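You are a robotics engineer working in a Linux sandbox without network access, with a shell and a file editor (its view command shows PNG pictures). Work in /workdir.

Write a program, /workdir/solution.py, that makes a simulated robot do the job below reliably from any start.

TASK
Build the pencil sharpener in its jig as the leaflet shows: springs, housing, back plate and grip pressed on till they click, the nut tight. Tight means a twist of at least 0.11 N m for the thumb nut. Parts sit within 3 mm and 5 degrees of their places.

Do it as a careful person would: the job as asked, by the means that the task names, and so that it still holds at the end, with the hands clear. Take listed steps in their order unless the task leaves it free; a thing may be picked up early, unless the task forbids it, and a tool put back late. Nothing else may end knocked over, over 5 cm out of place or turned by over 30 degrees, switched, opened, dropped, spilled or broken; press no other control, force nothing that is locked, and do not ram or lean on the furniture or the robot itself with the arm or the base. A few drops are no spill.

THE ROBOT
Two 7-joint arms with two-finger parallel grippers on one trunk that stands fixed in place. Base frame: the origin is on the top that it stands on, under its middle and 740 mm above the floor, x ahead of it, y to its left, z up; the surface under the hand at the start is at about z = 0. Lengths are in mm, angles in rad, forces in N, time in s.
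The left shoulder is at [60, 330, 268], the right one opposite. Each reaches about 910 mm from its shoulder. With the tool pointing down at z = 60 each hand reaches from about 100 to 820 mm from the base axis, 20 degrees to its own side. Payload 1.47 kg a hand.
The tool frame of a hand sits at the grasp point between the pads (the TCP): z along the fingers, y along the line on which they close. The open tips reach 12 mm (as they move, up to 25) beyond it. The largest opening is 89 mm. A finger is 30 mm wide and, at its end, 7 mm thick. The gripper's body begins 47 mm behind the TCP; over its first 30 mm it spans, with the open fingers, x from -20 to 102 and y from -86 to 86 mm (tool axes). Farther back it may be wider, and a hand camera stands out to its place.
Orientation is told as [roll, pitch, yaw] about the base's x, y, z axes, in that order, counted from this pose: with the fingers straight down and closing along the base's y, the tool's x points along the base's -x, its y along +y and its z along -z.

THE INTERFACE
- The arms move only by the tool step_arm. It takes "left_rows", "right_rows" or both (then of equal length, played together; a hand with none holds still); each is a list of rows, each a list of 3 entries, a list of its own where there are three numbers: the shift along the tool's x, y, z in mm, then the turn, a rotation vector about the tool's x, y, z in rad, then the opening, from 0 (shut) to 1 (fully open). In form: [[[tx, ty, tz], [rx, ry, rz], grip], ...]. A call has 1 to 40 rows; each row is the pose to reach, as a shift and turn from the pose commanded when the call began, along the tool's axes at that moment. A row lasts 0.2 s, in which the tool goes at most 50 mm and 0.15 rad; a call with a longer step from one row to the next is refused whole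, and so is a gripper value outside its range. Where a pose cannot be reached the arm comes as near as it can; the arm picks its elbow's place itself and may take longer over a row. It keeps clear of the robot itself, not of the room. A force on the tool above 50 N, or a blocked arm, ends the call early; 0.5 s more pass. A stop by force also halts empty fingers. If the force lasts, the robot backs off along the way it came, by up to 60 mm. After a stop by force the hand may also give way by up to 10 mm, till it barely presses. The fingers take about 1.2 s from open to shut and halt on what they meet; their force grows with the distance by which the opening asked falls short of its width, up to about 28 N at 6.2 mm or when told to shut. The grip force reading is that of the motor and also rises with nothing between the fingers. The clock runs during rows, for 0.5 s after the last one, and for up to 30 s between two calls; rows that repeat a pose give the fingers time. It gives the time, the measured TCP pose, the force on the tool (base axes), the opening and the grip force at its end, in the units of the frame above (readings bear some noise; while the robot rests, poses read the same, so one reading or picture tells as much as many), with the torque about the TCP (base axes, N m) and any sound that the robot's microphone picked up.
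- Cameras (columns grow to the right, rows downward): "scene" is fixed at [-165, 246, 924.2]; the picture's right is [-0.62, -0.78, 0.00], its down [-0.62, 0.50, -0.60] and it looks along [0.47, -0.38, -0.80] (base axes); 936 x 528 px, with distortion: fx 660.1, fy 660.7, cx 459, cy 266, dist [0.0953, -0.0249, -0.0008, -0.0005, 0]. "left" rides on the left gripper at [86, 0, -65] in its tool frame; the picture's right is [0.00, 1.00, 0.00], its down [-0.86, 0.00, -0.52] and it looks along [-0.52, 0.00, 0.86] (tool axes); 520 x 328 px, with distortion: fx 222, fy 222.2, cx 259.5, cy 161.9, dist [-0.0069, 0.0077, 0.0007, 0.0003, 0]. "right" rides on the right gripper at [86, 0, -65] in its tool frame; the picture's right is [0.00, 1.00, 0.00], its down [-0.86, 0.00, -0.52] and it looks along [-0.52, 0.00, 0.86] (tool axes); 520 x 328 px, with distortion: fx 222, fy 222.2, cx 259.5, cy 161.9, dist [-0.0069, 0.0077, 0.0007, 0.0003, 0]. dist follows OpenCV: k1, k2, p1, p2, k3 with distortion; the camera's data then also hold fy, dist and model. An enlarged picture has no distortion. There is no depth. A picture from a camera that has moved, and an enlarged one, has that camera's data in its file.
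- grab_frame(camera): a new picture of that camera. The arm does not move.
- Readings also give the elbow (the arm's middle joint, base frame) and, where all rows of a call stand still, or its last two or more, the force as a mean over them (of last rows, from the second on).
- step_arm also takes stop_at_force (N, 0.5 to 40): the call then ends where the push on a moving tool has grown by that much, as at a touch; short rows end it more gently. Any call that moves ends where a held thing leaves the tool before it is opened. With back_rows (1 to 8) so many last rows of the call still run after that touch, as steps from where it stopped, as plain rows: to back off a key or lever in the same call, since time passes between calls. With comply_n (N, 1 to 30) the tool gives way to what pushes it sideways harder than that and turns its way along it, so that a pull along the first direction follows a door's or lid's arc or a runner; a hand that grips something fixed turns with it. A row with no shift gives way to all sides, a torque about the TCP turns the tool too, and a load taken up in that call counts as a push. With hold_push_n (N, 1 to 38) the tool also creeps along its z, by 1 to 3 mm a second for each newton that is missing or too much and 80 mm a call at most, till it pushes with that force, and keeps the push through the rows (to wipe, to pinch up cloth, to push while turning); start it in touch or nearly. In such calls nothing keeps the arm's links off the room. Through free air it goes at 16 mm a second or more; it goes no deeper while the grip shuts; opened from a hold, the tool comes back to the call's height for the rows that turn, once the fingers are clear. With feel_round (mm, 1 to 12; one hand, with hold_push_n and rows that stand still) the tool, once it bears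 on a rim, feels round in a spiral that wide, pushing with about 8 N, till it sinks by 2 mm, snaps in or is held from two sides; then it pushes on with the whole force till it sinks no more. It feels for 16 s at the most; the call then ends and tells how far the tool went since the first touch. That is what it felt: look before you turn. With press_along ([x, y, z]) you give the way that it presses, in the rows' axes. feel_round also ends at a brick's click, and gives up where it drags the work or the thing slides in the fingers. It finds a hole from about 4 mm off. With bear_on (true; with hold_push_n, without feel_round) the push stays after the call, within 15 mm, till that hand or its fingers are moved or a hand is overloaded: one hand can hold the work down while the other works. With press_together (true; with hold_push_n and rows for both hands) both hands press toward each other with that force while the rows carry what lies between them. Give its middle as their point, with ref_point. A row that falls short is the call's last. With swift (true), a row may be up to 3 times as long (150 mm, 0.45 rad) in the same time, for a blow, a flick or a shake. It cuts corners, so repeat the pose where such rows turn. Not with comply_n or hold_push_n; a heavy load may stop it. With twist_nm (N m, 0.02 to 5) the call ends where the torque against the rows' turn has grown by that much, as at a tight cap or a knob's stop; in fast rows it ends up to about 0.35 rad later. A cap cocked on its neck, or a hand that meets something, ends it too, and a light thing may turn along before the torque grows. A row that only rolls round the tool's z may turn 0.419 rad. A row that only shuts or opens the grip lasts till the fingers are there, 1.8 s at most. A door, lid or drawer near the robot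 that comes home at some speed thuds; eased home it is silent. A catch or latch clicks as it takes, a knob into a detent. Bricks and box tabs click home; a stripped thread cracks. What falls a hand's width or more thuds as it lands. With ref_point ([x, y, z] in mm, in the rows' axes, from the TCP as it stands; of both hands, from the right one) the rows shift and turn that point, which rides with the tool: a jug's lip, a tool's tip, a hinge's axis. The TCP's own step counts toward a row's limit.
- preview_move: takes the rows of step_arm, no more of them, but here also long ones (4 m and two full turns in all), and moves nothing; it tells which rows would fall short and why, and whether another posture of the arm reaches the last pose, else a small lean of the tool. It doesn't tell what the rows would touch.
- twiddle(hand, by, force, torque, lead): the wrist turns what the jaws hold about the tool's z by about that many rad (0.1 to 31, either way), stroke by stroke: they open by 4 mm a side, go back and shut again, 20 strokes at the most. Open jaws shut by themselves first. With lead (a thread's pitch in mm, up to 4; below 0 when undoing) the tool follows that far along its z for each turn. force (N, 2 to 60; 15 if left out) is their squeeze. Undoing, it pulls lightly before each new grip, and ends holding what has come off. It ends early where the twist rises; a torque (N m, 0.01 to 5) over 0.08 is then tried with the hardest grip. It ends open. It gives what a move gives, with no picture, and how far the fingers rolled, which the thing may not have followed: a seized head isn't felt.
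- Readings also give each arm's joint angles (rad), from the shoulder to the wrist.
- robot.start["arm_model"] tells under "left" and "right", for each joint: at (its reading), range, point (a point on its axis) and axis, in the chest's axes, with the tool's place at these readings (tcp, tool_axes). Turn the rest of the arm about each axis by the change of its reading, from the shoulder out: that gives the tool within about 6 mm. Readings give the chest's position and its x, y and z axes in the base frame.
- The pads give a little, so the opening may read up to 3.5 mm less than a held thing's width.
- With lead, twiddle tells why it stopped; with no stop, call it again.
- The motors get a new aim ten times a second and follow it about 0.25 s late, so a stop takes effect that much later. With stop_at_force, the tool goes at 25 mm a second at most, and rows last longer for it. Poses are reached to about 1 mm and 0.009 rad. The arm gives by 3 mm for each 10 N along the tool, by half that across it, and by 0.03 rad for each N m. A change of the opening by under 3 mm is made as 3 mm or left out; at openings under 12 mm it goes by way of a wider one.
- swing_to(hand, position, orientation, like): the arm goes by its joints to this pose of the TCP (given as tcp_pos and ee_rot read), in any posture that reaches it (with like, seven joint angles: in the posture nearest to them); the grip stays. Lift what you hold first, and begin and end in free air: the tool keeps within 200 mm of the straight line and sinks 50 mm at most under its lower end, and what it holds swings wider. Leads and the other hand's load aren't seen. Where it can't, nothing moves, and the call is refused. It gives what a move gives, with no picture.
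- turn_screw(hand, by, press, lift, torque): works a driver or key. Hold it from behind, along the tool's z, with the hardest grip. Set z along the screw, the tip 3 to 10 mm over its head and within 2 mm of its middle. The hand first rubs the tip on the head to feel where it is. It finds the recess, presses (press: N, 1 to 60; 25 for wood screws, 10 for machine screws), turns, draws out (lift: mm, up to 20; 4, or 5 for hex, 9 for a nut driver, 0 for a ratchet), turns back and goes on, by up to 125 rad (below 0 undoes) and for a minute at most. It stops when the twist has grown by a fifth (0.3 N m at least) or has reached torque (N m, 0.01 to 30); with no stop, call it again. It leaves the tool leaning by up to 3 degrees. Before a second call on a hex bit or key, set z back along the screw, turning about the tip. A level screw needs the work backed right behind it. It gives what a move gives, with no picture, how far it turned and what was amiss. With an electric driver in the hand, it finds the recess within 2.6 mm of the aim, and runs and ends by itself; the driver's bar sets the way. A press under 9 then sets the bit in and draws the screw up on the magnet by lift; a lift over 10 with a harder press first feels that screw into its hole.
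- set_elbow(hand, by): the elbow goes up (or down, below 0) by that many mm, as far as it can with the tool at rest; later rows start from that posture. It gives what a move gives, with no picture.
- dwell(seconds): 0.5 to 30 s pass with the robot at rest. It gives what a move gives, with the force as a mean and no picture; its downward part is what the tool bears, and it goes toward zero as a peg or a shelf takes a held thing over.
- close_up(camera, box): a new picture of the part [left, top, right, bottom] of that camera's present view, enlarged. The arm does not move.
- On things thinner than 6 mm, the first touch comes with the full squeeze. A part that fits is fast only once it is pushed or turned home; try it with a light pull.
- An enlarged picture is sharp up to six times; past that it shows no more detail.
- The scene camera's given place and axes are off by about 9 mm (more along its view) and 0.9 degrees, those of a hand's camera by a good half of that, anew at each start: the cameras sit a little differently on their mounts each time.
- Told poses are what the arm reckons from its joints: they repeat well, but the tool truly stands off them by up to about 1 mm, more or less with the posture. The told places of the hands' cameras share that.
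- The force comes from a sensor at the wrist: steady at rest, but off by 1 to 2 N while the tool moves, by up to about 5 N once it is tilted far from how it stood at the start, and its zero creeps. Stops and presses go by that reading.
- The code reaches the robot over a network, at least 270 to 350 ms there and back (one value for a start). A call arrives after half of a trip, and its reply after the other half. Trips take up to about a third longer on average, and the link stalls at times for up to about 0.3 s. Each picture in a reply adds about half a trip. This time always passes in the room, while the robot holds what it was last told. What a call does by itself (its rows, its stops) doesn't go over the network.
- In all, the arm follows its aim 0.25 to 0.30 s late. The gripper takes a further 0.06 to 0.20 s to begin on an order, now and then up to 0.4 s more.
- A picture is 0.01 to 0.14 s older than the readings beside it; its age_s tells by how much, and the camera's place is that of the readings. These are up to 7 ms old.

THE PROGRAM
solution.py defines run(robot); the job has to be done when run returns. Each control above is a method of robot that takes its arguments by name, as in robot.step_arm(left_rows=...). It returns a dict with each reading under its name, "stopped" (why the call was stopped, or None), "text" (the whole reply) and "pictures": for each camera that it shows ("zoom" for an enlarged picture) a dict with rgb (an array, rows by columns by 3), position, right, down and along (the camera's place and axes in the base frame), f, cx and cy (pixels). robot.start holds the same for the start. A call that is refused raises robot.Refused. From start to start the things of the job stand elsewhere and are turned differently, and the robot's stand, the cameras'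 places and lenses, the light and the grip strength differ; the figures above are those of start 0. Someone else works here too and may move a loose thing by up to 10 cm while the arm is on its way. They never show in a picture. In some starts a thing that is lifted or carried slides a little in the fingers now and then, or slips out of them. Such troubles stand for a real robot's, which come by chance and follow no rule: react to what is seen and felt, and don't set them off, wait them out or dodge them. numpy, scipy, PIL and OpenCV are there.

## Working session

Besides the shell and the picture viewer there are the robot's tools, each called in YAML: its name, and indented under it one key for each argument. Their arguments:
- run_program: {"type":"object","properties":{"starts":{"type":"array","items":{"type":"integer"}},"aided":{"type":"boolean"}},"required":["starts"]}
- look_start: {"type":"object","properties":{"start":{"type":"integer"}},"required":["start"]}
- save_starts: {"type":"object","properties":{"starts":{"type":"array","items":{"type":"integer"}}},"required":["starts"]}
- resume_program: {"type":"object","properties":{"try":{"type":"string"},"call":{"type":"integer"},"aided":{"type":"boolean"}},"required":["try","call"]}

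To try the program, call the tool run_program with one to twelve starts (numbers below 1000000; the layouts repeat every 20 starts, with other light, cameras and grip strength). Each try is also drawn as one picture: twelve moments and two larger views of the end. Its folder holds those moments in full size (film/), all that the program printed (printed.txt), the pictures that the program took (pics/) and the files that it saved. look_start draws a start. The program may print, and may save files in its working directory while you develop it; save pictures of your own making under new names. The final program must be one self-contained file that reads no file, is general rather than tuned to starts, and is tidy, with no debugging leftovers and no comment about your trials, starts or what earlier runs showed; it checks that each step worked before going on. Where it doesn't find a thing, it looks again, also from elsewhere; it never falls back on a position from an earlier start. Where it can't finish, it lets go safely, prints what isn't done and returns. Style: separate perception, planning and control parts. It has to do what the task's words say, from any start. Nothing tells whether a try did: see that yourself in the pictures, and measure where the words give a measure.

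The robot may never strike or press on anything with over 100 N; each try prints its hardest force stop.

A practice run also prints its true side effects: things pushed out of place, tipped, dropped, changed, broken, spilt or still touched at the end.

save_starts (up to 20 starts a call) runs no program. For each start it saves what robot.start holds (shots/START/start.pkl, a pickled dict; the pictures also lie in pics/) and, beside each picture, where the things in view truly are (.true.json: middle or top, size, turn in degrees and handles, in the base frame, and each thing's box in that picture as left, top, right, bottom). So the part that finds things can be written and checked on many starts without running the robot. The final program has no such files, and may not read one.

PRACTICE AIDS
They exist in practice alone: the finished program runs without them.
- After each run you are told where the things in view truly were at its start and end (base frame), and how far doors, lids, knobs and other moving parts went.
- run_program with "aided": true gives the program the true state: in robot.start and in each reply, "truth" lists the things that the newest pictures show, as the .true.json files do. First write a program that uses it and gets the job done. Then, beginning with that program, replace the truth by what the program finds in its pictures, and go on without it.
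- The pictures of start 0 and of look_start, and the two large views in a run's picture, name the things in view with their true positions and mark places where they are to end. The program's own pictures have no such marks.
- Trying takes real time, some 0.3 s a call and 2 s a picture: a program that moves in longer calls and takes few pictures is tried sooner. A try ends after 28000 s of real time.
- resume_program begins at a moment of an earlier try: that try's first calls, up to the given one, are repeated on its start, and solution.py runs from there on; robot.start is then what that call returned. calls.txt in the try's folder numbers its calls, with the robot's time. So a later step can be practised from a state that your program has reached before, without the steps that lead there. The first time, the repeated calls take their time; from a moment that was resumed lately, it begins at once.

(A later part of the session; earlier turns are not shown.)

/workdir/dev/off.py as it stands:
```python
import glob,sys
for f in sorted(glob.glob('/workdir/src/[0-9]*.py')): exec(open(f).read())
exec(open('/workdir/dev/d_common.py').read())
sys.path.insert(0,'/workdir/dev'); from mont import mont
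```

View /workdir/runs/039_start5/film.png

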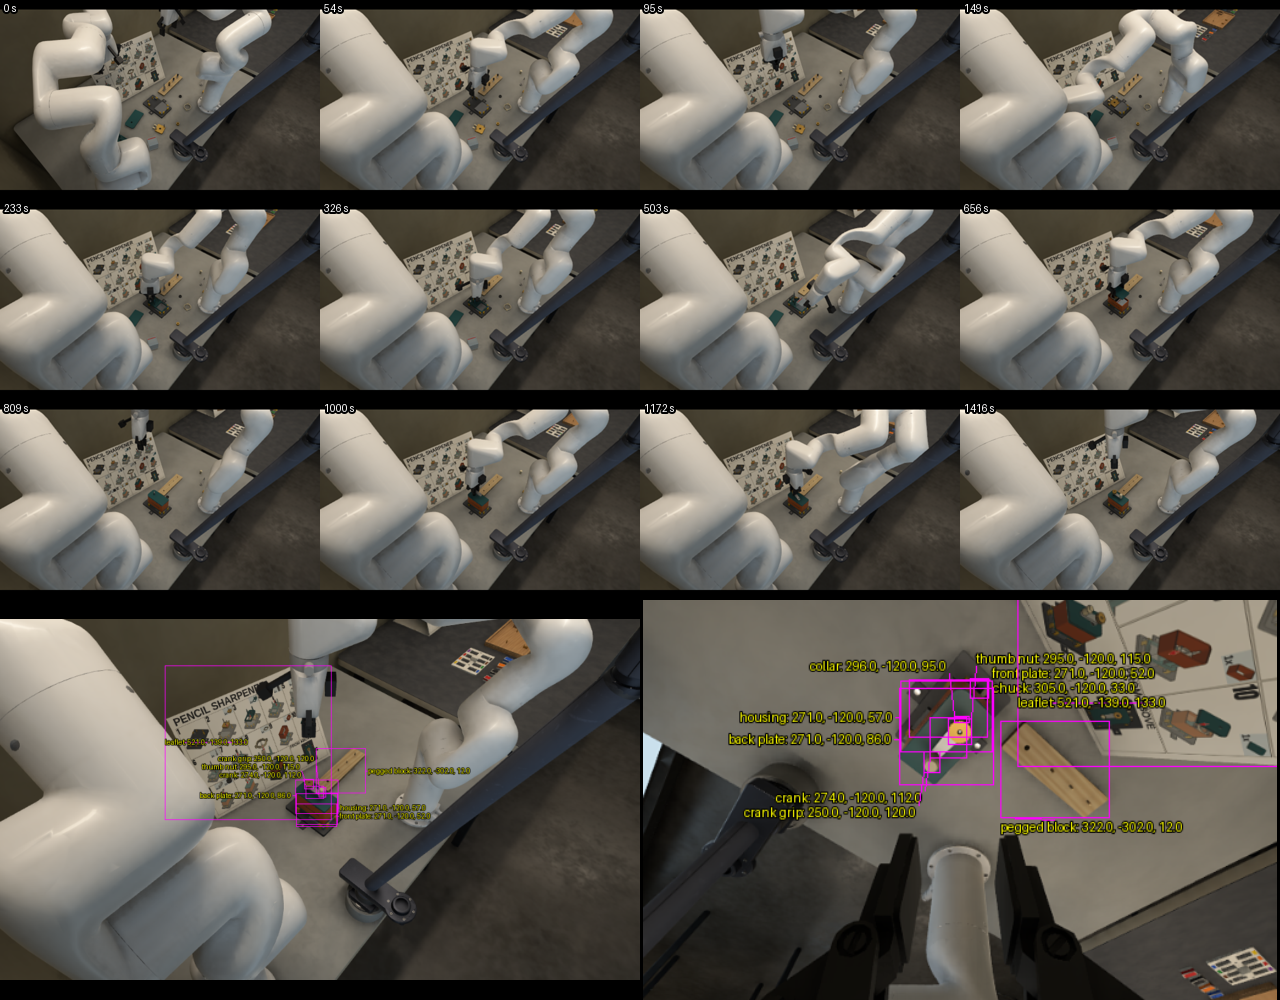

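```bash
cd /workdir && cut -c1-200 runs/039_start5/log.txt | grep -v "== saved" | grep -v locate_jig | sed -n 14,150p
```

```text
  014 spot housing 0.93 [318.7 282.1 0.4|0.000 0.000 -0.425]  
  015 spot ring gear 0.77 [139.0 -232.2 0.4|0.000 0.000 2.824]  
  016 spot thumb nut 0.85 [128.5 -392.3 0.4|0.000 0.000 -0.000]  
  017 spot collar 0.81 [219.0 -268.7 0.4|0.000 0.000 0.000]  
   survey missing [] t91.9
== fit the chuck call 55 t 98.6 real 78 cpu 22 pics 25
   approach right fit [324.01   1.29  94.53  -1.02  -0.  ] w46 aside0.0 c0.9 t107.3
  018 locate chuck 0.65 [0.7 -0.8 -0.2|0.000 -0.000 -0.002] True truth[-0.4 -0.  -0.2] yaw -75.0 tilt 0
  019 locate chuck 0.66 [0.2 -0.0 0.0|-0.000 -0.000 0.003] True truth[-0.5 -0.1 -0.2] yaw -75.0 tilt 0
  020 locate_held chuck 0.70 (firm 0.70 loose 0.70) [-0.2 0.1 -0.3|0.003 0.002 0.003]  truth[-0.4  0.  -0.3] yaw -75.0 tilt 0
   grasp w 46.0 now 46.0 F[ 0.  -0.3 -0.4]
  021 locate_held chuck 0.72 (firm 0.72 loose 0.72) [-0.4 0.1 -0.2|0.001 0.003 0.001]  truth[-0.4  0.  -0.6] yaw -90.0 tilt 0
  022 locate_held chuck 0.73 (firm 0.73 loose 0.73) [-0.6 0.1 -0.1|0.000 0.004 -0.001]  truth[-0.8 -0.1 -0.4] yaw -90.0 tilt 0
   line_up 21 [-0.5 0.5 -0.7|-0.003 -0.000 0.001]
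   # 81 step_arm touch  [283.8, -120.4, 36.6] t 137.5
   feel_down [0.1 0.3 -0.0|-0.002 -0.000 0.001] F[ 0.2 -0.2  0.6] w46.0
  024 locate_fitted chuck 0.62 [-0.6 -0.2 -0.1|0.000 0.000 0.004] seat [-0.7 -0.5 -0.1|0.000 0.000 0.005]  truth[-0.2  0.6 -0.4] yaw -90.0 tilt 0
  025 seated chuck 0.62 [-0.6 -0.2 -0.1|0.000 0.000 0.004] seat [-0.7 -0.5 -0.1|0.000 0.000 0.005] True truth[-0.2  0.6 -0.4] yaw -90.0 tilt 0
== fit the front plate call 85 t 142.8 real 111 cpu 24 pics 32
   approach right fit [531.57   1.21 104.57  -1.06  -0.  ] w58 aside0.0 c0.3 t152.2
  026 locate front plate 0.68 [0.7 -0.7 -0.1|0.000 -0.000 0.002] True truth[-1.1 -0.3 -0.3] yaw -81.0 tilt 0
  027 locate front plate 0.70 [0.2 0.1 0.3|0.000 0.000 -0.002] True truth[-1.2 -0.4 -0.6] yaw -81.0 tilt 0
  028 locate_held front plate 0.70 (firm 0.70 loose 0.70) [-0.6 -0.0 0.1|0.002 0.002 -0.004]  truth[-0.3 -0.3 -0.4] yaw -81.0 tilt 0
   grasp w 58.0 now 58.0 F[-0.1 -0.3 -0.4]
  029 locate_held front plate 0.72 (firm 0.72 loose 0.72) [-0.5 -0.0 0.1|0.001 0.002 -0.005]  truth[0.2 0.5 0.2] yaw -90.0 tilt 0
  030 locate_held front plate 0.71 (firm 0.71 loose 0.71) [-0.6 -0.0 0.1|0.000 0.003 -0.004]  truth[-0.6 -0.  -0.6] yaw -90.0 tilt 0
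   line_up 38 [0.0 -0.1 0.3|-0.002 0.002 -0.002]
   # 110 step_arm touch  [275.9, -119.9, 46.4] t 185.8
   feel_down [0.1 -0.1 0.4|0.000 0.002 -0.000] F[-0.2 -0.1  0.8] w58.0
  032 locate_fitted front plate 0.65 [-0.3 0.1 0.2|0.000 0.000 0.002] seat [-0.4 0.1 0.2|0.000 0.000 0.001]  truth[-0.2 -0.2 -0.2] yaw -90.0 tilt 0
  033 seated front plate 0.65 [-0.3 0.1 0.2|0.000 0.000 0.002] seat [-0.4 0.1 0.2|0.000 0.000 0.001] True truth[-0.2 -0.2 -0.2] yaw -90.0 tilt 0
== fit the spring 1 call 114 t 190.9 real 150 cpu 29 pics 39
   approach right fit [263.22  -0.01 136.22   0.    -0.  ] w10 aside0.0 c0.0 t197.7
  034 locate pegged block 0.75 [0.1 0.5 0.1|-0.000 0.000 -0.001] True truth[-0.4 -0.   5.7] yaw -87.0 tilt 0
  035 locate spring 1 0.57 [0.0 -0.1 0.0|0.000 0.000 -0.000] True truth[ 0.4 -0.  -0.3] yaw -87.0 tilt 0
  036 locate spring 1 0.59 [0.5 0.5 0.0|0.000 -0.000 -0.000] True truth[-0.1  0.4 -0.3] yaw -87.0 tilt 0
  037 locate_held spring 1 0.71 (firm 0.71 loose 0.71) [-0.3 0.1 0.0|0.003 0.012 -0.001]  truth[-0.3  0.4 -0.4] yaw -87.0 tilt 0
   grasp w 10.9 now 10.9 F[ 0.1 -0.4  0.2]
  038 locate_held spring 1 0.74 (firm 0.74 loose 0.77) [-0.3 0.1 -0.0|0.003 0.009 -0.001]  truth[-0.1  0.5 -0.5] yaw -132.0 tilt 0
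  039 locate_held spring 1 0.66 (firm 0.66 loose 0.68) [-0.3 0.0 0.0|0.005 0.012 -0.001]  truth[-0.7  1.   0. ] yaw -132.0 tilt 0
  041 locate_fitted chuck 0.58 [0.3 0.4 -0.0|0.000 0.000 -0.005] seat [-0.4 -0.0 -0.1|0.000 0.000 0.000]  truth[ 0.   0.3 -0.4] yaw -90.0 tilt 0
   line_up 30 [-0.3 -0.1 -0.2|0.000 0.000 -0.002]
   # 136 step_arm touch  [312.7, -102.8, 77.6] t 226.9
   feel_down [0.0 -0.3 1.8|0.000 0.000 -0.002] F[-0.3 -0.9  1. ] w10.9
   # 139 step_arm None snap [312.8, -102.9, 76.6] t 230.8
   press True z76.6
  042 locate_fitted spring 1 0.56 [-0.8 1.2 0.0|-0.000 -0.000 -0.000] seat [-1.0 1.1 0.0|-0.000 -0.000 -0.002]  truth[-0.4 -0.4  0.2] yaw -132.0 tilt 0
  043 seated spring 1 0.56 [-0.8 1.2 0.0|-0.000 -0.000 -0.000] seat [-1.0 1.1 0.0|-0.000 -0.000 -0.002] True truth[-0.4 -0.4  0.2] yaw -132.0 tilt 0
== fit the spring 2 call 144 t 236.8 real 188 cpu 31 pics 47
   approach right fit [269.78  -0.17 136.31   0.    -0.  ] w10 aside0.0 c0.0 t243.9
  044 locate pegged block 0.75 [0.1 0.4 0.1|0.000 0.000 -0.000] True truth[-0.8  0.1  5.6] yaw -87.0 tilt 0
  045 locate spring 2 0.56 [-0.1 -0.1 0.0|0.000 0.000 -0.000] True truth[-0.1 -0.  -0.4] yaw -87.0 tilt 0
  046 locate spring 2 0.60 [0.2 0.1 0.0|0.000 -0.000 -0.000] True truth[-0.2  0.2 -0.4] yaw -87.0 tilt 0
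  047 locate_held spring 2 0.69 (firm 0.69 loose 0.73) [-0.0 0.1 -0.2|0.003 0.009 0.003]  truth[-0.2  0.  -0.4] yaw -87.0 tilt 1
   grasp w 10.4 now 10.4 F[ 0.2 -0.5 -0.1]
  048 locate_held spring 2 0.70 (firm 0.70 loose 0.70) [0.0 0.1 -0.2|0.003 0.007 0.003]  truth[-0.9  0.2 -1.2] yaw -122.0 tilt 1
  049 locate_held spring 2 0.63 (firm 0.63 loose 0.64) [0.0 0.1 -0.3|0.003 0.007 0.003]  truth[-0.9  0.4 -0.8] yaw -122.0 tilt 1
  051 locate_fitted chuck 0.58 [0.2 0.1 0.0|0.000 -0.000 0.014] seat [-0.2 0.0 -0.1|0.000 0.000 0.014]  truth[-0.2 -0.1 -0.6] yaw -89.0 tilt 0
   line_up 30 [0.2 -0.2 0.0|-0.006 0.002 0.002]
   # 168 step_arm touch  [279.9, -136.5, 77.9] t 275.8
   feel_down [0.2 0.4 1.6|-0.003 0.001 -0.006] F[ 0.2 -0.4  0.9] w10.4
   # 171 step_arm None snap [280.0, -136.1, 75.8] t 279.7
   press True z75.7
  052 locate_fitted spring 2 0.57 [-0.2 0.2 0.0|-0.000 -0.000 -0.000] seat [-0.7 0.3 0.0|-0.000 -0.000 -0.008]  truth[-0.6  0.2 -0. ] yaw -119.0 tilt 0
  053 seated spring 2 0.57 [-0.2 0.2 0.0|-0.000 -0.000 -0.000] seat [-0.7 0.3 0.0|-0.000 -0.000 -0.008] True truth[-0.6  0.2 -0. ] yaw -119.0 tilt 0
== fit the bush call 176 t 286.1 real 229 cpu 33 pics 55
   approach right fit [219.09   1.35  64.11  -0.    -0.  ] w16 aside12.7 c0.0 t296.5
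  054 locate bush 0.85 [1.0 -0.1 -0.0|-0.000 0.000 0.000] True truth[-0.8 -0.2 -0.3] yaw -67.0 tilt 0
  055 locate bush 0.82 [-0.1 -0.2 -0.0|-0.000 0.000 -0.000] True truth[-0.8 -0.  -0.2] yaw -67.0 tilt 0
  056 locate_held bush 0.80 (firm 0.80 loose 0.81) [-0.5 0.2 0.0|0.001 -0.009 0.001]  truth[-0.7 -0.1 -0.2] yaw -68.0 tilt 1
   grasp w 15.6 now 15.6 F[ 0.3 -0.9 -0.6]
  057 locate_held bush 0.75 (firm 0.75 loose 0.83) [0.1 0.1 -0.3|0.002 0.007 0.001]  truth[-0.3 -0.4 -0.1] yaw -101.0 tilt 1
  058 locate_held bush 0.70 (firm 0.70 loose 0.73) [-0.6 0.2 -0.0|-0.001 -0.012 0.001]  truth[-0.4  0.9  0.1] yaw -101.0 tilt 1
  060 locate_fitted front plate 0.72 [0.0 0.0 -0.0|0.000 0.000 0.001] seat [-0.4 0.1 0.2|0.000 0.000 0.002]  truth[-0.5  0.1 -0.3] yaw -90.0 tilt 0
   line_up 48 [0.0 -0.1 0.1|-0.002 -0.002 -0.001]
   feel_down [0.2 -0.2 8.2|-0.002 -0.002 -0.001] F[ 0.1 -0.7  0.2] w15.6
  061 locate_held bush 0.81 (firm 0.81 loose 0.81) [-0.6 0.2 0.1|-0.000 -0.010 0.001]  truth[-1.3 -0.1 -0.6] yaw -101.0 tilt 1
  063 locate_fitted front plate 0.71 [-0.0 0.0 -0.0|0.000 -0.000 0.002] seat [-0.4 0.2 0.2|0.000 0.000 0.004]  truth[-0.9 -0.3 -0.4] yaw -90.0 tilt 0
   line_up 8 [-0.2 -0.2 0.1|-0.002 -0.000 0.001]
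   # 202 step_arm touch  [287.8, -128.3, 69.6] t 328.4
   feel_down [-0.0 -0.2 1.3|-0.002 -0.000 0.000] F[ 0.1 -0.6 -0.2] w15.6
  064 locate_fitted bush 0.85 [-0.2 0.0 0.0|-0.000 0.000 -0.000] seat [-0.9 0.4 0.0|-0.000 0.000 0.000]  truth[-0.5  0.5 -0.1] yaw -104.0 tilt 0
  065 seated bush 0.85 [-0.2 0.0 0.0|-0.000 0.000 -0.000] seat [-0.9 0.4 0.0|-0.000 0.000 0.000] True truth[-0.5  0.5 -0.1] yaw -104.0 tilt 0
== fit the drawer call 210 t 341.1 real 276 cpu 36 pics 64
   approach right fit [414.35   1.4  102.63  -1.94  -0.  ] w46 aside0.0 c2.1 t351.0
  066 locate drawer 0.58 [1.7 0.0 0.2|0.000 -0.000 0.002] True truth[-0.7  0.4 -0.7] yaw -120.0 tilt 0
  067 locate drawer 0.51 [0.2 -0.0 0.1|0.000 -0.000 -0.001] True truth[-0.8  0.5 -0.8] yaw -120.0 tilt 0
  068 locate_held drawer 0.63 (firm 0.63 loose 0.63) [0.3 0.1 -0.4|-0.003 -0.013 0.001]  truth[-0.2  0.6 -0.9] yaw -120.0 tilt 0
   grasp w 46.0 now 46.0 F[ 0.2 -1.  -0.5]
  069 locate_held drawer 0.62 (firm 0.62 loose 0.62) [0.5 0.2 -0.5|-0.003 -0.010 0.003]  truth[-0.4  0.1 -0.8] yaw -90.0 tilt 0
  070 locate_held drawer 0.63 (firm 0.63 loose 0.63) [0.3 0.1 -0.4|-0.003 -0.006 -0.000]  truth[-0.2  0.1  0.2] yaw -90.0 tilt 0
  072 locate_fitted front plate 0.45 [0.0 0.1 -0.0|0.000 -0.000 -0.001] seat [-0.4 0.3 0.1|0.000 0.000 0.003]  truth[-0.6 -0.4 -0. ] yaw -90.0 tilt 0
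   line_up 16 [0.4 0.5 -0.3|0.004 -0.002 0.001]
   # 234 step_arm touch  [243.2, -119.9, 79.2] t 382.1
   feel_down [-0.0 0.0 0.8|0.002 0.000 0.001] F[ 0.2 -0.6  0.4] w46.0
  073 locate_fitted drawer 0.56 [-0.4 -0.1 0.1|0.000 -0.000 -0.001] seat [-0.8 -0.3 0.1|0.000 -0.000 0.004]  truth[-0.2  0.1 -0. ] yaw -90.0 tilt 0
  074 seated drawer 0.56 [-0.4 -0.1 0.1|0.000 -0.000 -0.001] seat [-0.8 -0.3 0.1|0.000 -0.000 0.004] True truth[-0.2  0.1 -0. ] yaw -90.0 tilt 0
== fit the spindle call 238 t 386.9 real 316 cpu 40 pics 71
   approach right fit [277.46   0.36 136.32   1.25  -0.  ] w8 aside0.0 c0.3 t395.1
  075 locate pegged block 0.77 [-0.5 -0.6 -0.2|-0.000 0.000 -0.004] True truth[-0.2 -0.3  5.7] yaw -87.0 tilt 0
  076 locate spindle 0.68 [0.2 0.0 -0.1|-0.000 -0.000 -0.002] True truth[-0.5 -0.7 -1.3] yaw -87.0 tilt 0
  077 locate spindle 0.70 [0.5 -0.0 -0.2|0.000 -0.000 0.009] True truth[-0.5 -0.2 -1.2] yaw -87.0 tilt 0
  078 locate_held spindle 0.68 (firm 0.68 loose 0.72) [0.5 -0.0 -0.2|0.005 -0.002 -0.016]  truth[-0.3  0.2 -0.8] yaw -87.0 tilt 0
   grasp w 8.1 now 8.1 F[ 0.1 -0.4 -0.5]
  079 locate_held spindle 0.65 (firm 0.65 loose 0.66) [0.4 0.0 -0.1|0.002 -0.002 -0.012]  truth[ 0.2  0.  -0.5] yaw -179.0 tilt 0
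  080 locate_held spindle 0.72 (firm 0.72 loose 0.73) [0.5 0.0 -0.3|0.002 0.002 -0.011]  truth[-0.2  0.3 -1. ] yaw -179.0 tilt 0
  082 locate_fitted bush 0.82 [0.5 0.0 -0.0|-0.000 0.000 -0.000] seat [-0.4 0.4 -0.0|-0.000 0.000 0.000]  truth[-0.   0.4 -0. ] yaw -104.0 tilt 0
   line_up 14 [-0.0 0.3 -0.1|-0.005 -0.003 -0.001]
   # 261 step_arm touch  [298.2, -119.2, 105.9] t 425.9
   feel_down [-0.7 -0.0 -0.3|-0.005 -0.003 -0.001] F[ 0.5 -0.6  0.3] w8.1
  083 locate_fitted spindle 0.67 [0.4 0.0 -0.0|-0.002 -0.002 0.261] seat [0.2 -0.9 -0.0|-0.003 -0.002 0.013]  truth[ 0.2  0.1 -1.1] yaw -179.0 tilt 0
  084 seated spindle 0.67 [0.4 -0.1 -0.0|-0.003 -0.002 0.013] seat [0.2 -0.9 -0.0|-0.003 -0.002 0.013] True truth[ 0.2  0.1 -1.1] yaw -179.0 tilt 0
== fit the roller call 265 t 431.1 real 356 cpu 44 pics 79
   approach right fit [265.04   0.16  90.31   0.    -0.  ] w12 aside0.0 c0.0 t440.0
  085 locate pegged block 0.85 [0.7 0.3 0.1|-0.000 0.000 0.004] True truth[-0.5  0.3  5.6] yaw -87.0 tilt 0
  086 locate roller 0.85 [0.2 -0.2 -0.0|-0.000 0.000 -0.000] True truth[ 0.3  0.5 -0.6] yaw -87.0 tilt 0
  087 locate roller 0.85 [-0.3 -0.0 0.0|-0.000 0.000 -0.000] True truth[ 0.3  0.2 -0.6] yaw -87.0 tilt 0
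  088 locate_held roller 0.85 (firm 0.85 loose 0.85) [-0.5 0.1 -0.4|0.004 -0.004 -0.004]  truth[ 0.3  0.5 -0.6] yaw -87.0 tilt 0
   grasp w 12.0 now 12.0 F[ 0.4 -0.8 -0.6]
  089 locate_held roller 0.85 (firm 0.85 loose 0.84) [-0.5 0.1 -0.4|0.005 -0.003 -0.004]  truth[ 0.2  0.7 -0.1] yaw -97.0 tilt 0
  090 locate_held roller 0.77 (firm 0.77 loose 0.80) [-0.6 0.0 -0.4|0.004 -0.002 -0.004]  truth[-0.4  0.  -0.4] yaw -98.0 tilt 0
  092 locate_fitted spindle 0.69 [-0.7 0.1 0.0|0.001 0.003 -0.253] seat [-0.5 -0.9 -0.0|-0.002 0.002 0.009]  truth[-0.1 -0.1 -1.6] yaw -179.0 tilt 0
   line_up 29 [-0.2 0.1 -0.4|-0.002 -0.004 0.003]
   feel_down [-0.2 -0.0 13.0|-0.002 -0.004 0.005] F[-0.1 -0.7 -0.2] w12.0
  093 locate_fitted spindle 0.69 [0.2 0.0 -0.0|-0.002 -0.003 -0.240] seat [-0.3 -0.8 -0.0|-0.004 -0.001 0.017]  truth[-0.1  0.1 -1.6] yaw 180.0 tilt 0
  094 locate_fitted roller 0.62 [-0.2 -0.0 0.0|0.000 -0.000 -0.000] seat [0.2 0.5 0.0|0.000 -0.000 -0.000]  truth[-0.7  0.2 -0.6] yaw -104.0 tilt 0
  095 seated roller 0.62 [-0.2 -0.0 0.0|0.000 -0.000 -0.000] seat [0.2 0.5 0.0|0.000 -0.000 -0.000] True truth[-0.7  0.2 -0.6] yaw -104.0 tilt 0
== fit the ring gear call 293 t 472.3 real 395 cpu 47 pics 88
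   approach right FETCH [130.25   0.92  60.69   0.57   0.3 ] w42 aside12 c1.1 t484.3
  096 locate ring gear 0.67 [-1.2 0.7 -0.2|-0.000 0.000 -0.003] True truth[-1.   0.3 -0.2] yaw -63.0 tilt 0
  097 locate ring gear 0.63 [0.7 -0.5 -0.2|-0.000 0.000 -0.010] True truth[-0.4 -0.4 -0.1] yaw -63.0 tilt 0
  098 locate_held ring gear 0.64 (firm 0.64 loose 0.64) [-0.4 -0.2 -0.3|0.004 -0.000 -0.009]  truth[ 0.3 -0.2 -0. ] yaw -63.0 tilt 0
   grasp w 41.6 now 41.6 F[ 0.5 -0.9 -1. ]
  099 locate_held ring gear 0.56 (firm 0.56 loose 0.54) [-0.1 0.1 -0.4|0.000 0.006 0.003]  truth[0.1 0.3 0.2] yaw -63.0 tilt 0
   # 314 step_arm touch  [154.3, -97.6, 29.3] t 512.5
   set_down [250.18   1.19  64.3    1.87   0.31]
   approach right fit [249.64   1.2   57.02   2.41  -0.  ] w42 aside0.0 c0.6 t523.0
```

```bash
cd /workdir && cut -c1-230 runs/039_start5/log.txt | grep -v "== saved" | grep -v locate_jig | sed -n 151,400p
```

```text
  100 locate ring gear 0.66 [0.3 -0.5 -0.2|-0.000 -0.000 -0.000] True truth[-0.5  0.4 -0.2] yaw 27.0 tilt 0
  101 locate ring gear 0.65 [-0.0 -0.0 -0.2|-0.000 -0.000 -0.001] True truth[-0.5  0.4 -0. ] yaw 27.0 tilt 0
  102 locate_held ring gear 0.64 (firm 0.64 loose 0.64) [0.6 0.2 -0.3|-0.003 0.002 -0.004]  truth[-0.8 -0.6  0.1] yaw 27.0 tilt 0
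   grasp w 41.6 now 41.6 F[ 0.3 -0.5 -0.4]
  103 locate_held ring gear 0.57 (firm 0.57 loose 0.57) [0.6 0.1 -0.3|-0.002 0.004 -0.002]  truth[ 0.5 -0.6  0.4] yaw 136.0 tilt 0
  104 locate_held ring gear 0.58 (firm 0.58 loose 0.58) [0.5 0.1 -0.3|-0.002 0.000 -0.002]  truth[-0.5  0.3  0.4] yaw 136.0 tilt 0
  106 locate_fitted front plate 0.60 [0.2 0.1 -0.0|0.000 -0.000 -0.002] seat [-0.3 0.3 0.2|0.000 0.000 0.002]  truth[-0.2 -0.3 -0.3] yaw -90.0 tilt 0
   line_up 14 [-0.2 0.2 -0.0|0.000 0.000 -0.004]
   # 336 step_arm touch  [297.5, -120.2, 96.8] t 553.2
   feel_down [-0.1 0.2 -0.3|0.000 0.000 -0.004] F[ 0.  -0.4  0.3] w41.6
  107 locate_fitted spindle 0.67 [0.4 -0.3 0.0|0.005 0.005 0.235] seat [-0.0 -1.2 -0.0|0.002 0.003 0.004]  truth[ 0.1 -0.3 -1.2] yaw 180.0 tilt 0
  108 locate_fitted ring gear 0.59 [0.2 0.2 -0.0|-0.000 0.000 0.008] seat [-0.1 0.2 -0.0|-0.000 0.000 0.006]  truth[-0.3 -0.3 -0.2] yaw 135.0 tilt 0
  109 seated ring gear 0.59 [0.2 0.2 -0.0|-0.000 0.000 0.008] seat [-0.1 0.2 -0.0|-0.000 0.000 0.006] True truth[-0.3 -0.3 -0.2] yaw 135.0 tilt 0
== fit the housing call 341 t 559.0 real 466 cpu 53 pics 100
   approach right fit [665.73   1.21  98.57  -1.64  -0.  ] w58 aside0.0 c0.4 t569.1
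  110 locate housing 0.87 [0.9 -0.4 0.1|0.000 0.000 0.003] True truth[-0.5 -0.  -0.5] yaw -114.0 tilt 0
  111 locate housing 0.87 [0.4 0.1 -0.1|0.000 -0.000 -0.001] True truth[-0.9  0.1 -0.4] yaw -114.0 tilt 0
  112 locate_held housing 0.87 (firm 0.87 loose 0.87) [-0.6 0.0 0.2|-0.001 -0.000 0.000]  truth[-1.   0.  -0.6] yaw -114.0 tilt 0
   grasp w 58.0 now 58.0 F[ 0.1 -0.5 -0.9]
  113 locate_held housing 0.92 (firm 0.92 loose 0.92) [-0.6 0.0 0.2|-0.001 -0.001 -0.000]  truth[0.  0.5 0.2] yaw -90.0 tilt 0
  114 locate_held housing 0.91 (firm 0.91 loose 0.91) [-0.6 0.1 0.2|-0.001 -0.000 -0.000]  truth[-0.9  0.1 -0. ] yaw -90.0 tilt 0
  116 locate_fitted front plate 0.37 [-0.2 0.1 0.0|0.000 -0.000 0.005] seat [-0.5 0.4 0.2|0.000 0.000 0.007]  truth[-0.1 -0.3 -0.5] yaw -90.0 tilt 0
   line_up 56 [-0.2 0.9 -0.3|-0.003 0.005 -0.004]
   feel_down [0.4 -0.6 8.4|-0.003 0.004 0.003] F[ 0.1 -0.5 -1.1] w58.0
  117 locate_held housing 0.79 (firm 0.79 loose 0.79) [-0.6 0.1 0.2|-0.001 0.000 0.000]  truth[-1.   0.1 -0.5] yaw -90.0 tilt 0
  119 locate_fitted front plate 0.52 [-0.1 0.1 -0.0|0.000 -0.000 0.002] seat [-0.4 0.3 0.1|0.000 -0.000 0.004]  truth[-0.3 -0.4 -0.3] yaw -90.0 tilt 0
   line_up 8 [-0.2 -0.7 -0.2|-0.002 0.001 0.004]
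   # 374 step_arm touch  [270.9, -120.1, 89.6] t 614.9
   feel_down [-0.2 0.5 1.4|-0.002 0.000 -0.001] F[-0.1 -0.8  0.3] w58.0
   # 378 step_arm None snap [270.4, -119.7, 88.2] t 620.0
   press True z88.5
  120 locate_fitted spindle 0.67 [0.4 0.5 0.0|-0.005 0.002 -0.004] seat [0.4 -0.6 0.0|-0.003 0.005 -0.000]  truth[ 0.3  0.5 -1.2] yaw 180.0 tilt 0
  121 locate_fitted housing 0.82 [-0.7 -0.3 0.1|0.000 0.000 -0.003] seat [-1.1 -0.1 0.1|0.000 0.000 0.004]  truth[ 0.3  0.1 -0.3] yaw -90.0 tilt 0
  122 seated housing 0.82 [-0.7 -0.3 0.1|0.000 0.000 -0.003] seat [-1.1 -0.1 0.1|0.000 0.000 0.004] True truth[ 0.3  0.1 -0.3] yaw -90.0 tilt 0
== fit the back plate call 384 t 627.5 real 534 cpu 59 pics 110
   approach right fit [441.94   0.98  57.21   0.83  -0.  ] w58 aside0.0 c0.2 t638.5
  123 locate back plate 0.77 [-0.6 -0.6 -0.2|0.000 -0.000 -0.002] True truth[-0.8  0.  -1. ] yaw 14.0 tilt 0
  124 locate back plate 0.80 [-0.1 -0.4 -0.2|0.000 -0.000 -0.000] True truth[-1.3  0.1 -0.8] yaw 14.0 tilt 0
  125 locate_held back plate 0.78 (firm 0.78 loose 0.78) [-0.1 0.1 -0.6|-0.004 0.000 -0.000]  truth[-0.9  0.3 -0.9] yaw 14.0 tilt 0
   grasp w 58.0 now 58.0 F[ 0.4 -0.4 -1. ]
  126 locate_held back plate 0.77 (firm 0.77 loose 0.77) [-0.1 0.1 -0.5|-0.004 -0.000 -0.000]  truth[-0.4  0.3 -0.8] yaw -90.0 tilt 0
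  127 locate_held back plate 0.78 (firm 0.78 loose 0.78) [-0.1 0.1 -0.5|-0.003 0.003 0.000]  truth[ 0.1  0.7 -0.7] yaw -90.0 tilt 0
  129 locate_fitted spindle 0.84 [-0.1 -0.2 -0.0|0.001 -0.001 0.000] seat [0.4 -0.8 0.0|-0.002 0.005 0.000]  truth[ 0.1  0.6 -1.9] yaw 180.0 tilt 0
   line_up 41 [-0.1 -0.0 0.3|0.004 -0.005 0.003]
   feel_down [0.2 -0.0 7.4|-0.002 -0.000 0.003] F[ 0.2 -0.7 -0.6] w58.0
  130 locate_held back plate 0.78 (firm 0.78 loose 0.78) [-0.1 0.2 -0.6|-0.004 0.002 -0.000]  truth[ 0.4  0.4 -1.1] yaw -90.0 tilt 0
  132 locate_fitted housing 0.87 [0.1 -0.2 -0.0|0.000 -0.000 -0.001] seat [-1.0 -0.3 0.1|0.000 0.000 0.003]  truth[ 0.1  0.4 -0.7] yaw -90.0 tilt 0
   line_up 7 [0.5 0.0 0.0|0.011 -0.000 -0.000]
   # 414 step_arm touch  [274.8, -120.4, 108.0] t 675.8
   feel_down [0.0 0.1 1.1|-0.005 -0.000 0.002] F[-0.4 -0.8  0.5] w58.0
   # 418 step_arm None snap [274.6, -120.7, 105.9] t 681.0
   press True z106.0
  133 locate_fitted spindle 0.70 [0.3 0.6 0.0|-0.000 -0.003 -0.247] seat [0.6 -0.2 0.0|-0.002 0.001 0.002]  truth[ 0.1  0.  -1.7] yaw 180.0 tilt 0
  134 locate_fitted back plate 0.80 [0.2 -0.3 -0.0|0.000 0.000 0.002] seat [-0.8 -0.5 -0.0|0.000 0.000 0.006]  truth[-0.1  0.7 -1.5] yaw -90.0 tilt 0
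  135 seated back plate 0.80 [0.2 -0.3 -0.0|0.000 0.000 0.002] seat [-0.8 -0.5 -0.0|0.000 0.000 0.006] True truth[-0.1  0.7 -1.5] yaw -90.0 tilt 0
== fit the collar call 424 t 687.7 real 597 cpu 65 pics 120
   approach right FETCH [171.11   0.37  60.23   0.     0.15] w18 aside8 c0.4 t698.6
  136 locate collar 0.02 [-5.7 0.7 0.0|-0.000 -0.000 0.000] False truth[59.8 55.  -0.3] yaw -72.0 tilt 0
!! Setback in 'fit the collar': the collar isn't where it was. call 431
  137 spot collar 0.83 [273.3 -212.4 0.4|0.000 0.000 -0.000]  
   survey missing [] t704.6
   approach right fit [243.51   0.5   58.12  -0.52  -0.  ] w18 aside0.0 c1.6 t717.0
  138 locate collar 0.64 [0.7 -0.7 -0.0|0.000 0.000 -0.000] True truth[-1.   0.1 -0.3] yaw -72.0 tilt 0
   # 447 step_arm touch  [274.2, -213.3, 49.5] t 719.3
!! Setback in 'fit the collar': the fingers met something beside the collar. call 447
  139 spot collar 0.80 [273.2 -212.4 0.4|0.000 0.000 -0.000]  
   survey missing [] t730.1
   approach right fit [243.49   0.5   58.12   2.62  -0.  ] w18 aside0.0 c2.1 t745.1
  140 locate collar 0.70 [0.3 -0.6 -0.0|-0.000 -0.000 0.000] True truth[-0.6 -0.  -0.3] yaw -72.0 tilt 0
   # 464 step_arm touch  [272.6, -213.8, 49.8] t 747.5
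!! Setback in 'fit the collar': the fingers met something beside the collar. call 464
  141 spot collar 0.81 [273.2 -212.4 0.4|0.000 0.000 0.000]  
   survey missing [] t760.2
   approach right FETCH [244.1    0.5   60.23  -0.52   0.15] w18 aside8 c2.0 t772.6
  142 locate collar 0.67 [0.8 -0.7 -0.0|-0.000 0.000 -0.000] True truth[-1.   0.1 -0.3] yaw -72.0 tilt 0
   # 481 step_arm touch  [273.4, -213.3, 48.1] t 775.1
!! Setback in 'fit the collar': the fingers met something beside the collar. call 481
  143 spot collar 0.81 [273.1 -212.2 0.4|0.000 0.000 -0.000]  
   survey missing [] t785.7
   approach right FETCH [248.73   0.49  61.73  -0.51   0.3 ] w18 aside12 c2.5 t798.0
  144 locate collar 0.71 [0.3 -0.9 -0.1|0.000 -0.000 -0.000] True truth[-0.5  0.  -0.2] yaw -72.0 tilt 0
   # 498 step_arm touch  [276.5, -212.8, 50.7] t 800.5
!! Setback in 'fit the collar': the fingers met something beside the collar. call 498
  145 spot collar 0.80 [273.0 -212.5 0.4|0.000 0.000 0.000]  
   survey missing [] t811.1
   approach right FETCH [256.33   0.48  62.59  -0.49   0.45] w18 aside13 c2.8 t823.1
  146 locate collar 0.73 [0.4 -0.4 -0.1|0.000 -0.000 -0.000] True truth[-0.4 -0.1 -0.2] yaw -72.0 tilt 0
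   # 515 step_arm touch  [284.6, -213.1, 52.8] t 825.6
!! Setback in 'fit the collar': the fingers met something beside the collar. call 515
  147 spot collar 0.79 [273.1 -212.5 0.4|0.000 0.000 0.000]  
   survey missing [] t836.0
   approach right FETCH [247.64   0.49  61.73  -0.77   0.3 ] w18 aside12 c2.8 t848.3
  148 locate collar 0.67 [0.6 -0.5 -0.1|-0.000 -0.000 0.000] True truth[-0.8 -0.  -0.2] yaw -72.0 tilt 0
  149 locate collar 0.76 [-0.7 -0.1 -0.1|-0.000 -0.000 0.000] True truth[-0.1  0.  -0.2] yaw -72.0 tilt 0
  150 locate_held collar 0.75 (firm 0.75 loose 0.76) [1.0 0.2 -0.5|-0.000 0.014 0.001]  truth[ 0.2  0.5 -0.1] yaw -72.0 tilt 0
   grasp w 17.7 now 17.7 F[ 0.  -0.8 -0.1]
  151 locate_held collar 0.67 (firm 0.67 loose 0.69) [0.8 0.2 -0.4|-0.001 0.015 0.001]  truth[-0.4  0.7 -0.3] yaw -72.0 tilt 0
   # 545 step_arm touch  [388.5, -80.4, 29.6] t 873.3
   set_down [412.49   0.65  64.6    0.64   0.31]
   approach right fit [415.1    0.65  58.12   0.79  -0.  ] w18 aside0.0 c0.3 t886.0
  152 locate collar 0.78 [0.3 0.3 -0.0|0.000 -0.000 -0.000] True truth[-0.3  0.1 -0.2] yaw 17.0 tilt 0
  153 locate collar 0.74 [0.1 -0.4 -0.1|0.000 -0.000 -0.000] True truth[-0.7  0.2 -0.2] yaw 17.0 tilt 0
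  154 locate_held collar 0.78 (firm 0.78 loose 0.82) [0.5 0.2 -0.3|0.002 0.018 -0.001]  truth[-1.   0.2 -0.1] yaw 17.0 tilt 0
   grasp w 16.9 now 16.9 F[ 0.4 -0.4 -0.3]
  155 locate_held collar 0.70 (firm 0.70 loose 0.74) [0.4 0.2 -0.4|0.002 0.018 -0.001]  truth[ 0.1  0.4 -0.1] yaw -66.0 tilt 0
  156 locate_held collar 0.67 (firm 0.67 loose 0.68) [-0.3 0.2 -0.4|0.002 -0.007 -0.001]  truth[-0.1  0.7  0.7] yaw -66.0 tilt 0
  158 locate_fitted spindle 0.68 [-0.2 -0.1 0.0|0.000 -0.004 -0.003] seat [0.4 -0.3 0.0|-0.002 -0.003 -0.001]  truth[ 0.2 -0.1 -1.2] yaw 180.0 tilt 0
   line_up 32 [-0.1 0.4 0.2|0.003 0.002 0.000]
   # 571 step_arm touch  [296.9, -119.0, 118.9] t 915.3
   feel_down [0.3 0.3 0.3|-0.004 -0.004 0.001] F[ 0.3 -0.3  0.6] w16.9
  159 locate_fitted spindle 0.75 [-0.1 0.1 0.0|0.000 0.006 0.253] seat [0.3 -0.1 0.0|-0.000 0.002 0.005]  truth[ 0.3 -0.  -1.2] yaw 180.0 tilt 0
  160 locate_fitted collar 0.69 [-0.5 0.2 0.0|-0.000 0.000 -0.000] seat [-1.1 0.2 0.0|-0.000 0.000 0.001]  truth[ 0.6 -0.  -0.1] yaw -67.0 tilt 0
  161 seated collar 0.69 [-0.5 0.2 0.0|-0.000 0.000 -0.000] seat [-1.1 0.2 0.0|-0.000 0.000 0.001] True truth[ 0.6 -0.  -0.1] yaw -67.0 tilt 0
== fit the crank call 576 t 921.7 real 774 cpu 76 pics 174
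   approach right FETCH [167.58  -0.76  76.47  -0.61   0.15] w18 aside8 c0.6 t934.9
  162 locate crank 0.73 [-1.0 -0.0 -0.4|-0.000 0.000 -0.003] True truth[-0.   0.6 -0. ] yaw -79.0 tilt 0
  163 locate crank 0.71 [0.3 0.2 -0.1|-0.000 0.000 -0.000] True truth[0.3 0.3 0.1] yaw -79.0 tilt 0
  164 locate_held crank 0.70 (firm 0.70 loose 0.70) [0.1 0.1 -0.4|0.003 0.001 0.009]  truth[ 0.6 -0.6  0.1] yaw -78.0 tilt 0
   grasp w 17.9 now 17.9 F[ 0.6 -0.6 -0.2]
  165 locate_held crank 0.72 (firm 0.72 loose 0.72) [0.0 0.1 -0.3|0.004 0.001 0.009]  truth[-0.2  0.1 -0.1] yaw -78.0 tilt 0
   # 597 step_arm touch  [303.4, -446.5, 29.4] t 958.1
   set_down [269.31  -0.45  64.4   -0.93   0.15]
   approach right fit [272.02  -0.46  74.36   2.24  -0.  ] w18 aside0.0 c0.6 t971.3
  166 locate crank 0.66 [-0.0 0.1 -0.2|-0.000 -0.000 -0.001] True truth[ 0.3  0.8 -0.2] yaw -78.0 tilt 0
  167 locate crank 0.72 [-0.3 -0.7 -0.1|-0.000 0.000 0.001] True truth[-0.5  1.  -0.1] yaw -78.0 tilt 0
  168 locate_held crank 0.65 (firm 0.65 loose 0.68) [0.5 0.2 -0.3|-0.000 -0.006 0.009]  truth[0.2 0.1 0.2] yaw -77.0 tilt 0
   grasp w 17.9 now 17.9 F[ 0.4 -0.7 -0.5]
  169 locate_held crank 0.63 (firm 0.63 loose 0.65) [0.5 0.1 -0.2|0.000 -0.003 0.011]  truth[ 0.2 -0.  -0.3] yaw -180.0 tilt 0
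  170 locate_held crank 0.69 (firm 0.69 loose 0.70) [0.4 0.1 -0.2|-0.001 -0.002 0.010]  truth[-0.3  1.   0.9] yaw 180.0 tilt 0
  172 locate_fitted spindle 0.66 [-0.0 -0.2 0.0|-0.001 -0.002 -0.018] seat [0.3 -0.4 0.1|-0.002 0.000 -0.013]  truth[-0.   0.1 -0.8] yaw 180.0 tilt 0
   line_up 23 [0.2 -0.2 0.1|-0.002 0.001 -0.000]
   # 620 step_arm touch  [289.4, -118.9, 127.1] t 1002.0
   feel_down [0.5 -0.1 0.2|-0.002 0.001 -0.000] F[ 0.3 -0.8  0.3] w17.9
  173 seated crank 0.89 [-1.3 0.2 0.2|0.004 -0.016 0.006] seat [-2.1 0.6 -0.0|0.003 -0.176 -0.007] True truth[0.7 0.5 1.3] yaw 179.0 tilt 11
== fit the thumb nut call 624 t 1006.9 real 842 cpu 81 pics 185
   approach right FETCH [111.79  -0.74  67.32   0.     0.36] w24 aside4 c2.6 t1022.4
  174 locate thumb nut 0.76 [0.6 -1.4 -0.0|-0.000 -0.000 -0.000] True truth[-0.1  0.7 -1.9] yaw -93.0 tilt 0
  175 locate thumb nut 0.81 [-0.3 0.2 -0.1|-0.000 -0.000 -0.000] True truth[ 0.1  0.5 -1.8] yaw -93.0 tilt 0
  176 locate_held thumb nut 0.83 (firm 0.83 loose 0.84) [0.4 0.1 -0.5|0.001 0.010 -0.000]  truth[ 0.4  0.4 -1.8] yaw -93.0 tilt 0
   grasp w 23.9 now 23.7 F[ 0.6 -0.8 -0.1]
  177 locate_held thumb nut 0.80 (firm 0.80 loose 0.81) [0.4 0.1 -0.5|0.001 0.011 -0.000]  truth[-0.2 -0.2 -2.6] yaw -93.0 tilt 0
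   # 645 step_arm touch  [274.1, -442.0, 31.6] t 1047.9
   set_down [241.61  -0.48  66.6   -0.26   0.37]
   approach right fit [235.3   -0.47  63.27   0.    -0.  ] w24 aside0.0 c0.0 t1059.5
  178 locate thumb nut 0.77 [-0.3 0.0 -0.0|0.000 -0.000 0.000] True truth[-0.1  0.4 -1.9] yaw -93.0 tilt 0
  179 locate thumb nut 0.78 [0.3 -0.2 -0.0|0.000 -0.000 -0.000] True truth[-0.3  0.8 -1.8] yaw -93.0 tilt 0
  180 locate_held thumb nut 0.80 (firm 0.80 loose 0.81) [-0.4 0.1 -0.2|0.003 0.008 0.001]  truth[-0.1  0.7 -1.8] yaw -94.0 tilt 0
   grasp w 22.1 now 22.1 F[ 0.3 -0.4 -0.7]
  181 locate_held thumb nut 0.79 (firm 0.79 loose 0.80) [-0.3 0.1 -0.2|0.003 0.009 0.001]  truth[-0.1  0.5 -2.4] yaw -68.0 tilt 0
  182 locate_held thumb nut 0.82 (firm 0.82 loose 0.83) [-0.2 0.0 -0.3|0.003 0.014 0.001]  truth[-0.2 -0.  -1.7] yaw -68.0 tilt 0
  184 locate_fitted spindle 0.68 [-0.2 -0.2 0.0|-0.010 0.019 -0.134] seat [0.1 -0.6 0.1|-0.009 0.020 -0.398]  truth[-0.4 -1.6 -1.3] yaw 179.0 tilt 1
   line_up 15 [0.0 0.0 0.3|-0.001 0.002 -0.004]
   # 669 step_arm touch  [295.7, -118.9, 143.2] t 1088.4
   feel_down [-0.6 0.1 4.7|-0.001 0.002 -0.004] F[ 0.2 -1.6  0.5] w22.1
  185 seated thumb nut 0.77 [-0.6 -0.3 -0.0|-0.001 -0.014 -0.000] seat [-1.7 -0.2 5.0|-0.001 -0.014 -0.004] True truth[ 0.3  0.3 -2.8] yaw -68.0 tilt 0
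== run the nut down call 673 t 1093.1 real 919 cpu 85 pics 196
   # 678 step_arm stopped in row 20 (right hand): the torque grew by the amount asked; the commanded pose is now the measured one  [297.3, -118.7, 137.3] t 1109.6
   roll -5.20 z137.3 w22.4
   roll -5.20 z137.7 w22.1
   roll -5.20 z137.7 w23.9
   roll -5.20 z137.7 w23.1
   roll -5.20 z137.5 w22.4
   roll -5.20 z138.1 w23.9
   roll -5.20 z136.7 w22.1
  186 locate_crank crank 0.84 [0.3 -0.1 -0.1|0.001 -0.034 -0.034] seat [0.2 -0.2 -0.1|-0.003 -0.034 -0.318]  truth[0.  0.2 0.5] yaw 161.0 tilt 2
   # 702 step_arm stopped in row 15 (right hand): the torque grew by the amount asked; the commanded pose is now the measured one  [297.7, -119.0, 138.4] t 1220.6
   roll -5.20 z138.4 w23.9
  187 locate_crank crank 0.77 [-0.2 -0.8 -0.2|0.007 -0.004 -0.046] seat [-0.6 -0.4 -0.2|0.005 -0.006 -0.829]  truth[-0.4  0.5 -0. ] yaw 132.0 tilt 0
   truth [('spindle', [294.0, -116.0, 77.0], 131.0, 0), ('crank', [282.0, -103.0, 112.0], 132.0, 0), ('thumb nut', [296.0, -119.0, 114.0], -111.0, 0)] jig yaw -0.8
== tighten the nut call 707 t 1229.0 real 1099 cpu 86 pics 199
  188 locate_crank crank 0.76 [-0.3 -0.8 -0.2|0.006 -0.005 -0.046] seat [-0.7 -0.3 -0.2|0.004 -0.007 -0.830]  truth[-0.4  0.4  0. ] yaw 132.0 tilt 0
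   roll 0.83 z139.1 w23.9
  189 locate_crank crank 0.83 [0.0 -0.9 -0.3|-0.000 -0.014 0.002] seat [0.0 -0.9 -0.3|-0.000 -0.014 0.002]  truth[-0.8 -0.3  0.3] yaw 179.0 tilt 0
   twiddle ': 2.199\nstrokes: 2'
   # 727 twiddle the twist at the wrist rose to the torque asked for  [295.7, -119.2, 138.4] t 1294.3
   twiddle ': 1.134\nstrokes: 2\nstopped: the twist at the wrist rose to the torque asked for'
  190 locate_crank crank 0.73 [-0.5 -1.4 -0.1|0.002 -0.002 -0.070] seat [-1.4 -0.2 -0.1|0.001 -0.003 -1.154]  truth[-0.6  0.5 -0.2] yaw 113.0 tilt 0
  191 seated thumb nut 0.77 [-0.4 0.1 0.0|-0.007 -0.004 -0.000] seat [-1.5 0.2 0.0|-0.008 0.001 -1.154] True truth[-0.1 -0.2 -2.8] yaw 111.0 tilt 0
   truth [('spindle', [294.0, -116.0, 77.0], 112.0, 0), ('crank', [287.0, -99.0, 112.0], 113.0, 0), ('thumb nut', [296.0, -119.0, 114.0], 111.0, 0)] jig yaw -0.8
== turn the crank to its place call 735 t 1310.9 real 1179 cpu 88 pics 204
  192 locate_crank crank 0.74 [-0.6 -1.4 -0.1|0.002 -0.003 -0.071] seat [-1.5 -0.2 -0.1|0.000 -0.004 -1.154]  truth[-0.5  0.4 -0.2] yaw 113.0 tilt 0
   roll 1.15 z138.4 w23.1
  193 locate_crank crank 0.85 [-0.6 -1.5 -0.2|-0.001 -0.017 -0.008] seat [-0.6 -1.5 -0.2|-0.001 -0.017 -0.008]  truth[-0.2  0.1  0.3] yaw 179.0 tilt 0
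   truth [('spindle', [292.0, -120.0, 77.0], 178.0, 0), ('crank', [275.0, -120.0, 112.0], 179.0, 0), ('thumb nut', [296.0, -120.0, 114.0], 177.0, 0)] jig yaw -0.8
== fit the grip call 746 t 1331.3 real 1196 cpu 90 pics 207
   approach right fit [260.99  -0.81  75.36   0.    -0.  ] w17 aside0.0 c0.0 t1343.8
  194 locate grip 0.56 [0.1 -0.8 -0.0|0.000 0.000 -0.000] True truth[-0.2 -0.2  0.1] yaw -117.0 tilt 0
  195 locate grip 0.60 [-0.1 -0.2 -0.1|0.000 0.000 -0.000] True truth[-0.1 -0.   0.2] yaw -117.0 tilt 0
  196 locate_held grip 0.71 (firm 0.71 loose 0.72) [-0.3 0.1 -0.8|0.002 -0.008 -0.001]  truth[0.9 0.4 0.4] yaw -117.0 tilt 0
   grasp w 16.4 now 16.4 F[ 0.2 -0.6 -0.4]
  197 locate_held grip 0.67 (firm 0.67 loose 0.68) [-0.2 0.1 -0.9|0.002 -0.008 -0.001]  truth[0.2 0.1 0.3] yaw -72.0 tilt 0
  198 locate_held grip 0.72 (firm 0.72 loose 0.72) [-0.3 0.1 -0.9|0.002 -0.007 -0.001]  truth[-0.3 -0.1  0.5] yaw -72.0 tilt 0
  200 locate_fitted crank 0.85 [0.7 0.4 -0.0|0.000 -0.000 0.004] seat [0.1 -1.1 -0.0|0.000 -0.000 -0.004]  truth[-0.2  0.1 -0.2] yaw 179.0 tilt 0
   line_up 20 [-0.0 0.1 -0.3|-0.004 0.000 -0.001]
   # 769 step_arm touch  [250.6, -118.9, 144.6] t 1371.0
   feel_down [0.1 -0.6 0.5|-0.004 0.000 -0.001] F[ 0.  -0.6  0.7] w16.4
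   # 772 step_arm None snap [249.2, -118.6, 142.3] t 1374.9
   press True z143.4
  201 locate_fitted grip 0.65 [-0.8 0.3 0.0|0.000 -0.000 -0.000] seat [-0.8 0.4 0.0|0.000 -0.000 -0.001]  truth[ 0.1  0.3 -0.8] yaw -72.0 tilt 2
  202 seated grip 0.65 [-0.8 0.3 0.0|0.000 -0.000 -0.000] seat [-0.8 0.4 0.0|0.000 -0.000 -0.001] True truth[ 0.1  0.3 -0.8] yaw -72.0 tilt 2
== turn the crank to its place call 777 t 1381.3 real 1244 cpu 92 pics 214
  203 locate_crank crank 0.73 [-0.2 -1.0 0.1|-0.000 -0.027 -0.034] seat [-0.2 -1.0 0.1|-0.000 -0.027 -0.034]  truth[-0.6  0.3  0.2] yaw 178.0 tilt 2
   roll 0.03 z138.5 w23.9
  204 locate_crank crank 0.69 [-0.2 -0.9 0.3|0.002 -0.029 0.001] seat [-0.2 -0.9 0.3|0.002 -0.029 0.001]  truth[-0.5 -0.1  0.1] yaw 180.0 tilt 2
   truth [('spindle', [293.0, -119.0, 77.0], 178.0, 2), ('crank', [274.0, -120.0, 112.0], 180.0, 2), ('thumb nut', [295.0, -120.0, 115.0], 178.0, 2)] jig yaw -0.8
== take the hands away call 790 t 1409.5 real 1266 cpu 94 pics 217
!! The sharpener is built. call 793
== end call 793 t 1416.2 real 1269 cpu 94 pics 217
```

```bash
cd /workdir && ls runs/039_start5 runs/039_start5/film | head -60 | tr '\n' ' '; grep -E "^ *(44[3-9]|46[3-5])\b" runs/039_start5/calls.txt | cut -c1-400; python dev/show.py 039_start5 138 140 148 149
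```

```text
runs/039_start5: calls.txt film film.png log.txt m pics printed.txt solution.py st_1006.9.pkl st_1093.1.pkl st_1229.0.pkl st_1310.9.pkl st_1331.3.pkl st_1381.3.pkl st_1409.5.pkl st_1416.2.pkl st_142.8.pkl st_190.9.pkl st_236.8.pkl st_286.1.pkl st_341.1.pkl st_386.9.pkl st_431.1.pkl st_472.3.pkl st_559.0.pkl st_627.5.pkl st_67.2.pkl st_687.7.pkl st_921.7.pkl st_98.6.pkl  runs/039_start5/film: 00_0s.png 01_54s.png 02_95s.png 03_149s.png 04_233s.png 05_326s.png 06_503s.png 07_656s.png 08_809s.png 09_1000s.png 10_1172s.png 11_1416s.png 443 712.9 s step_arm
444 713.3 s preview_move
445 717.0 s step_arm
446 717.3 s close_up
447 719.3 s step_arm
448 724.6 s step_arm
449 726.3 s step_arm
463 745.5 s close_up
464 747.5 s step_arm
465 752.8 s step_arm
```

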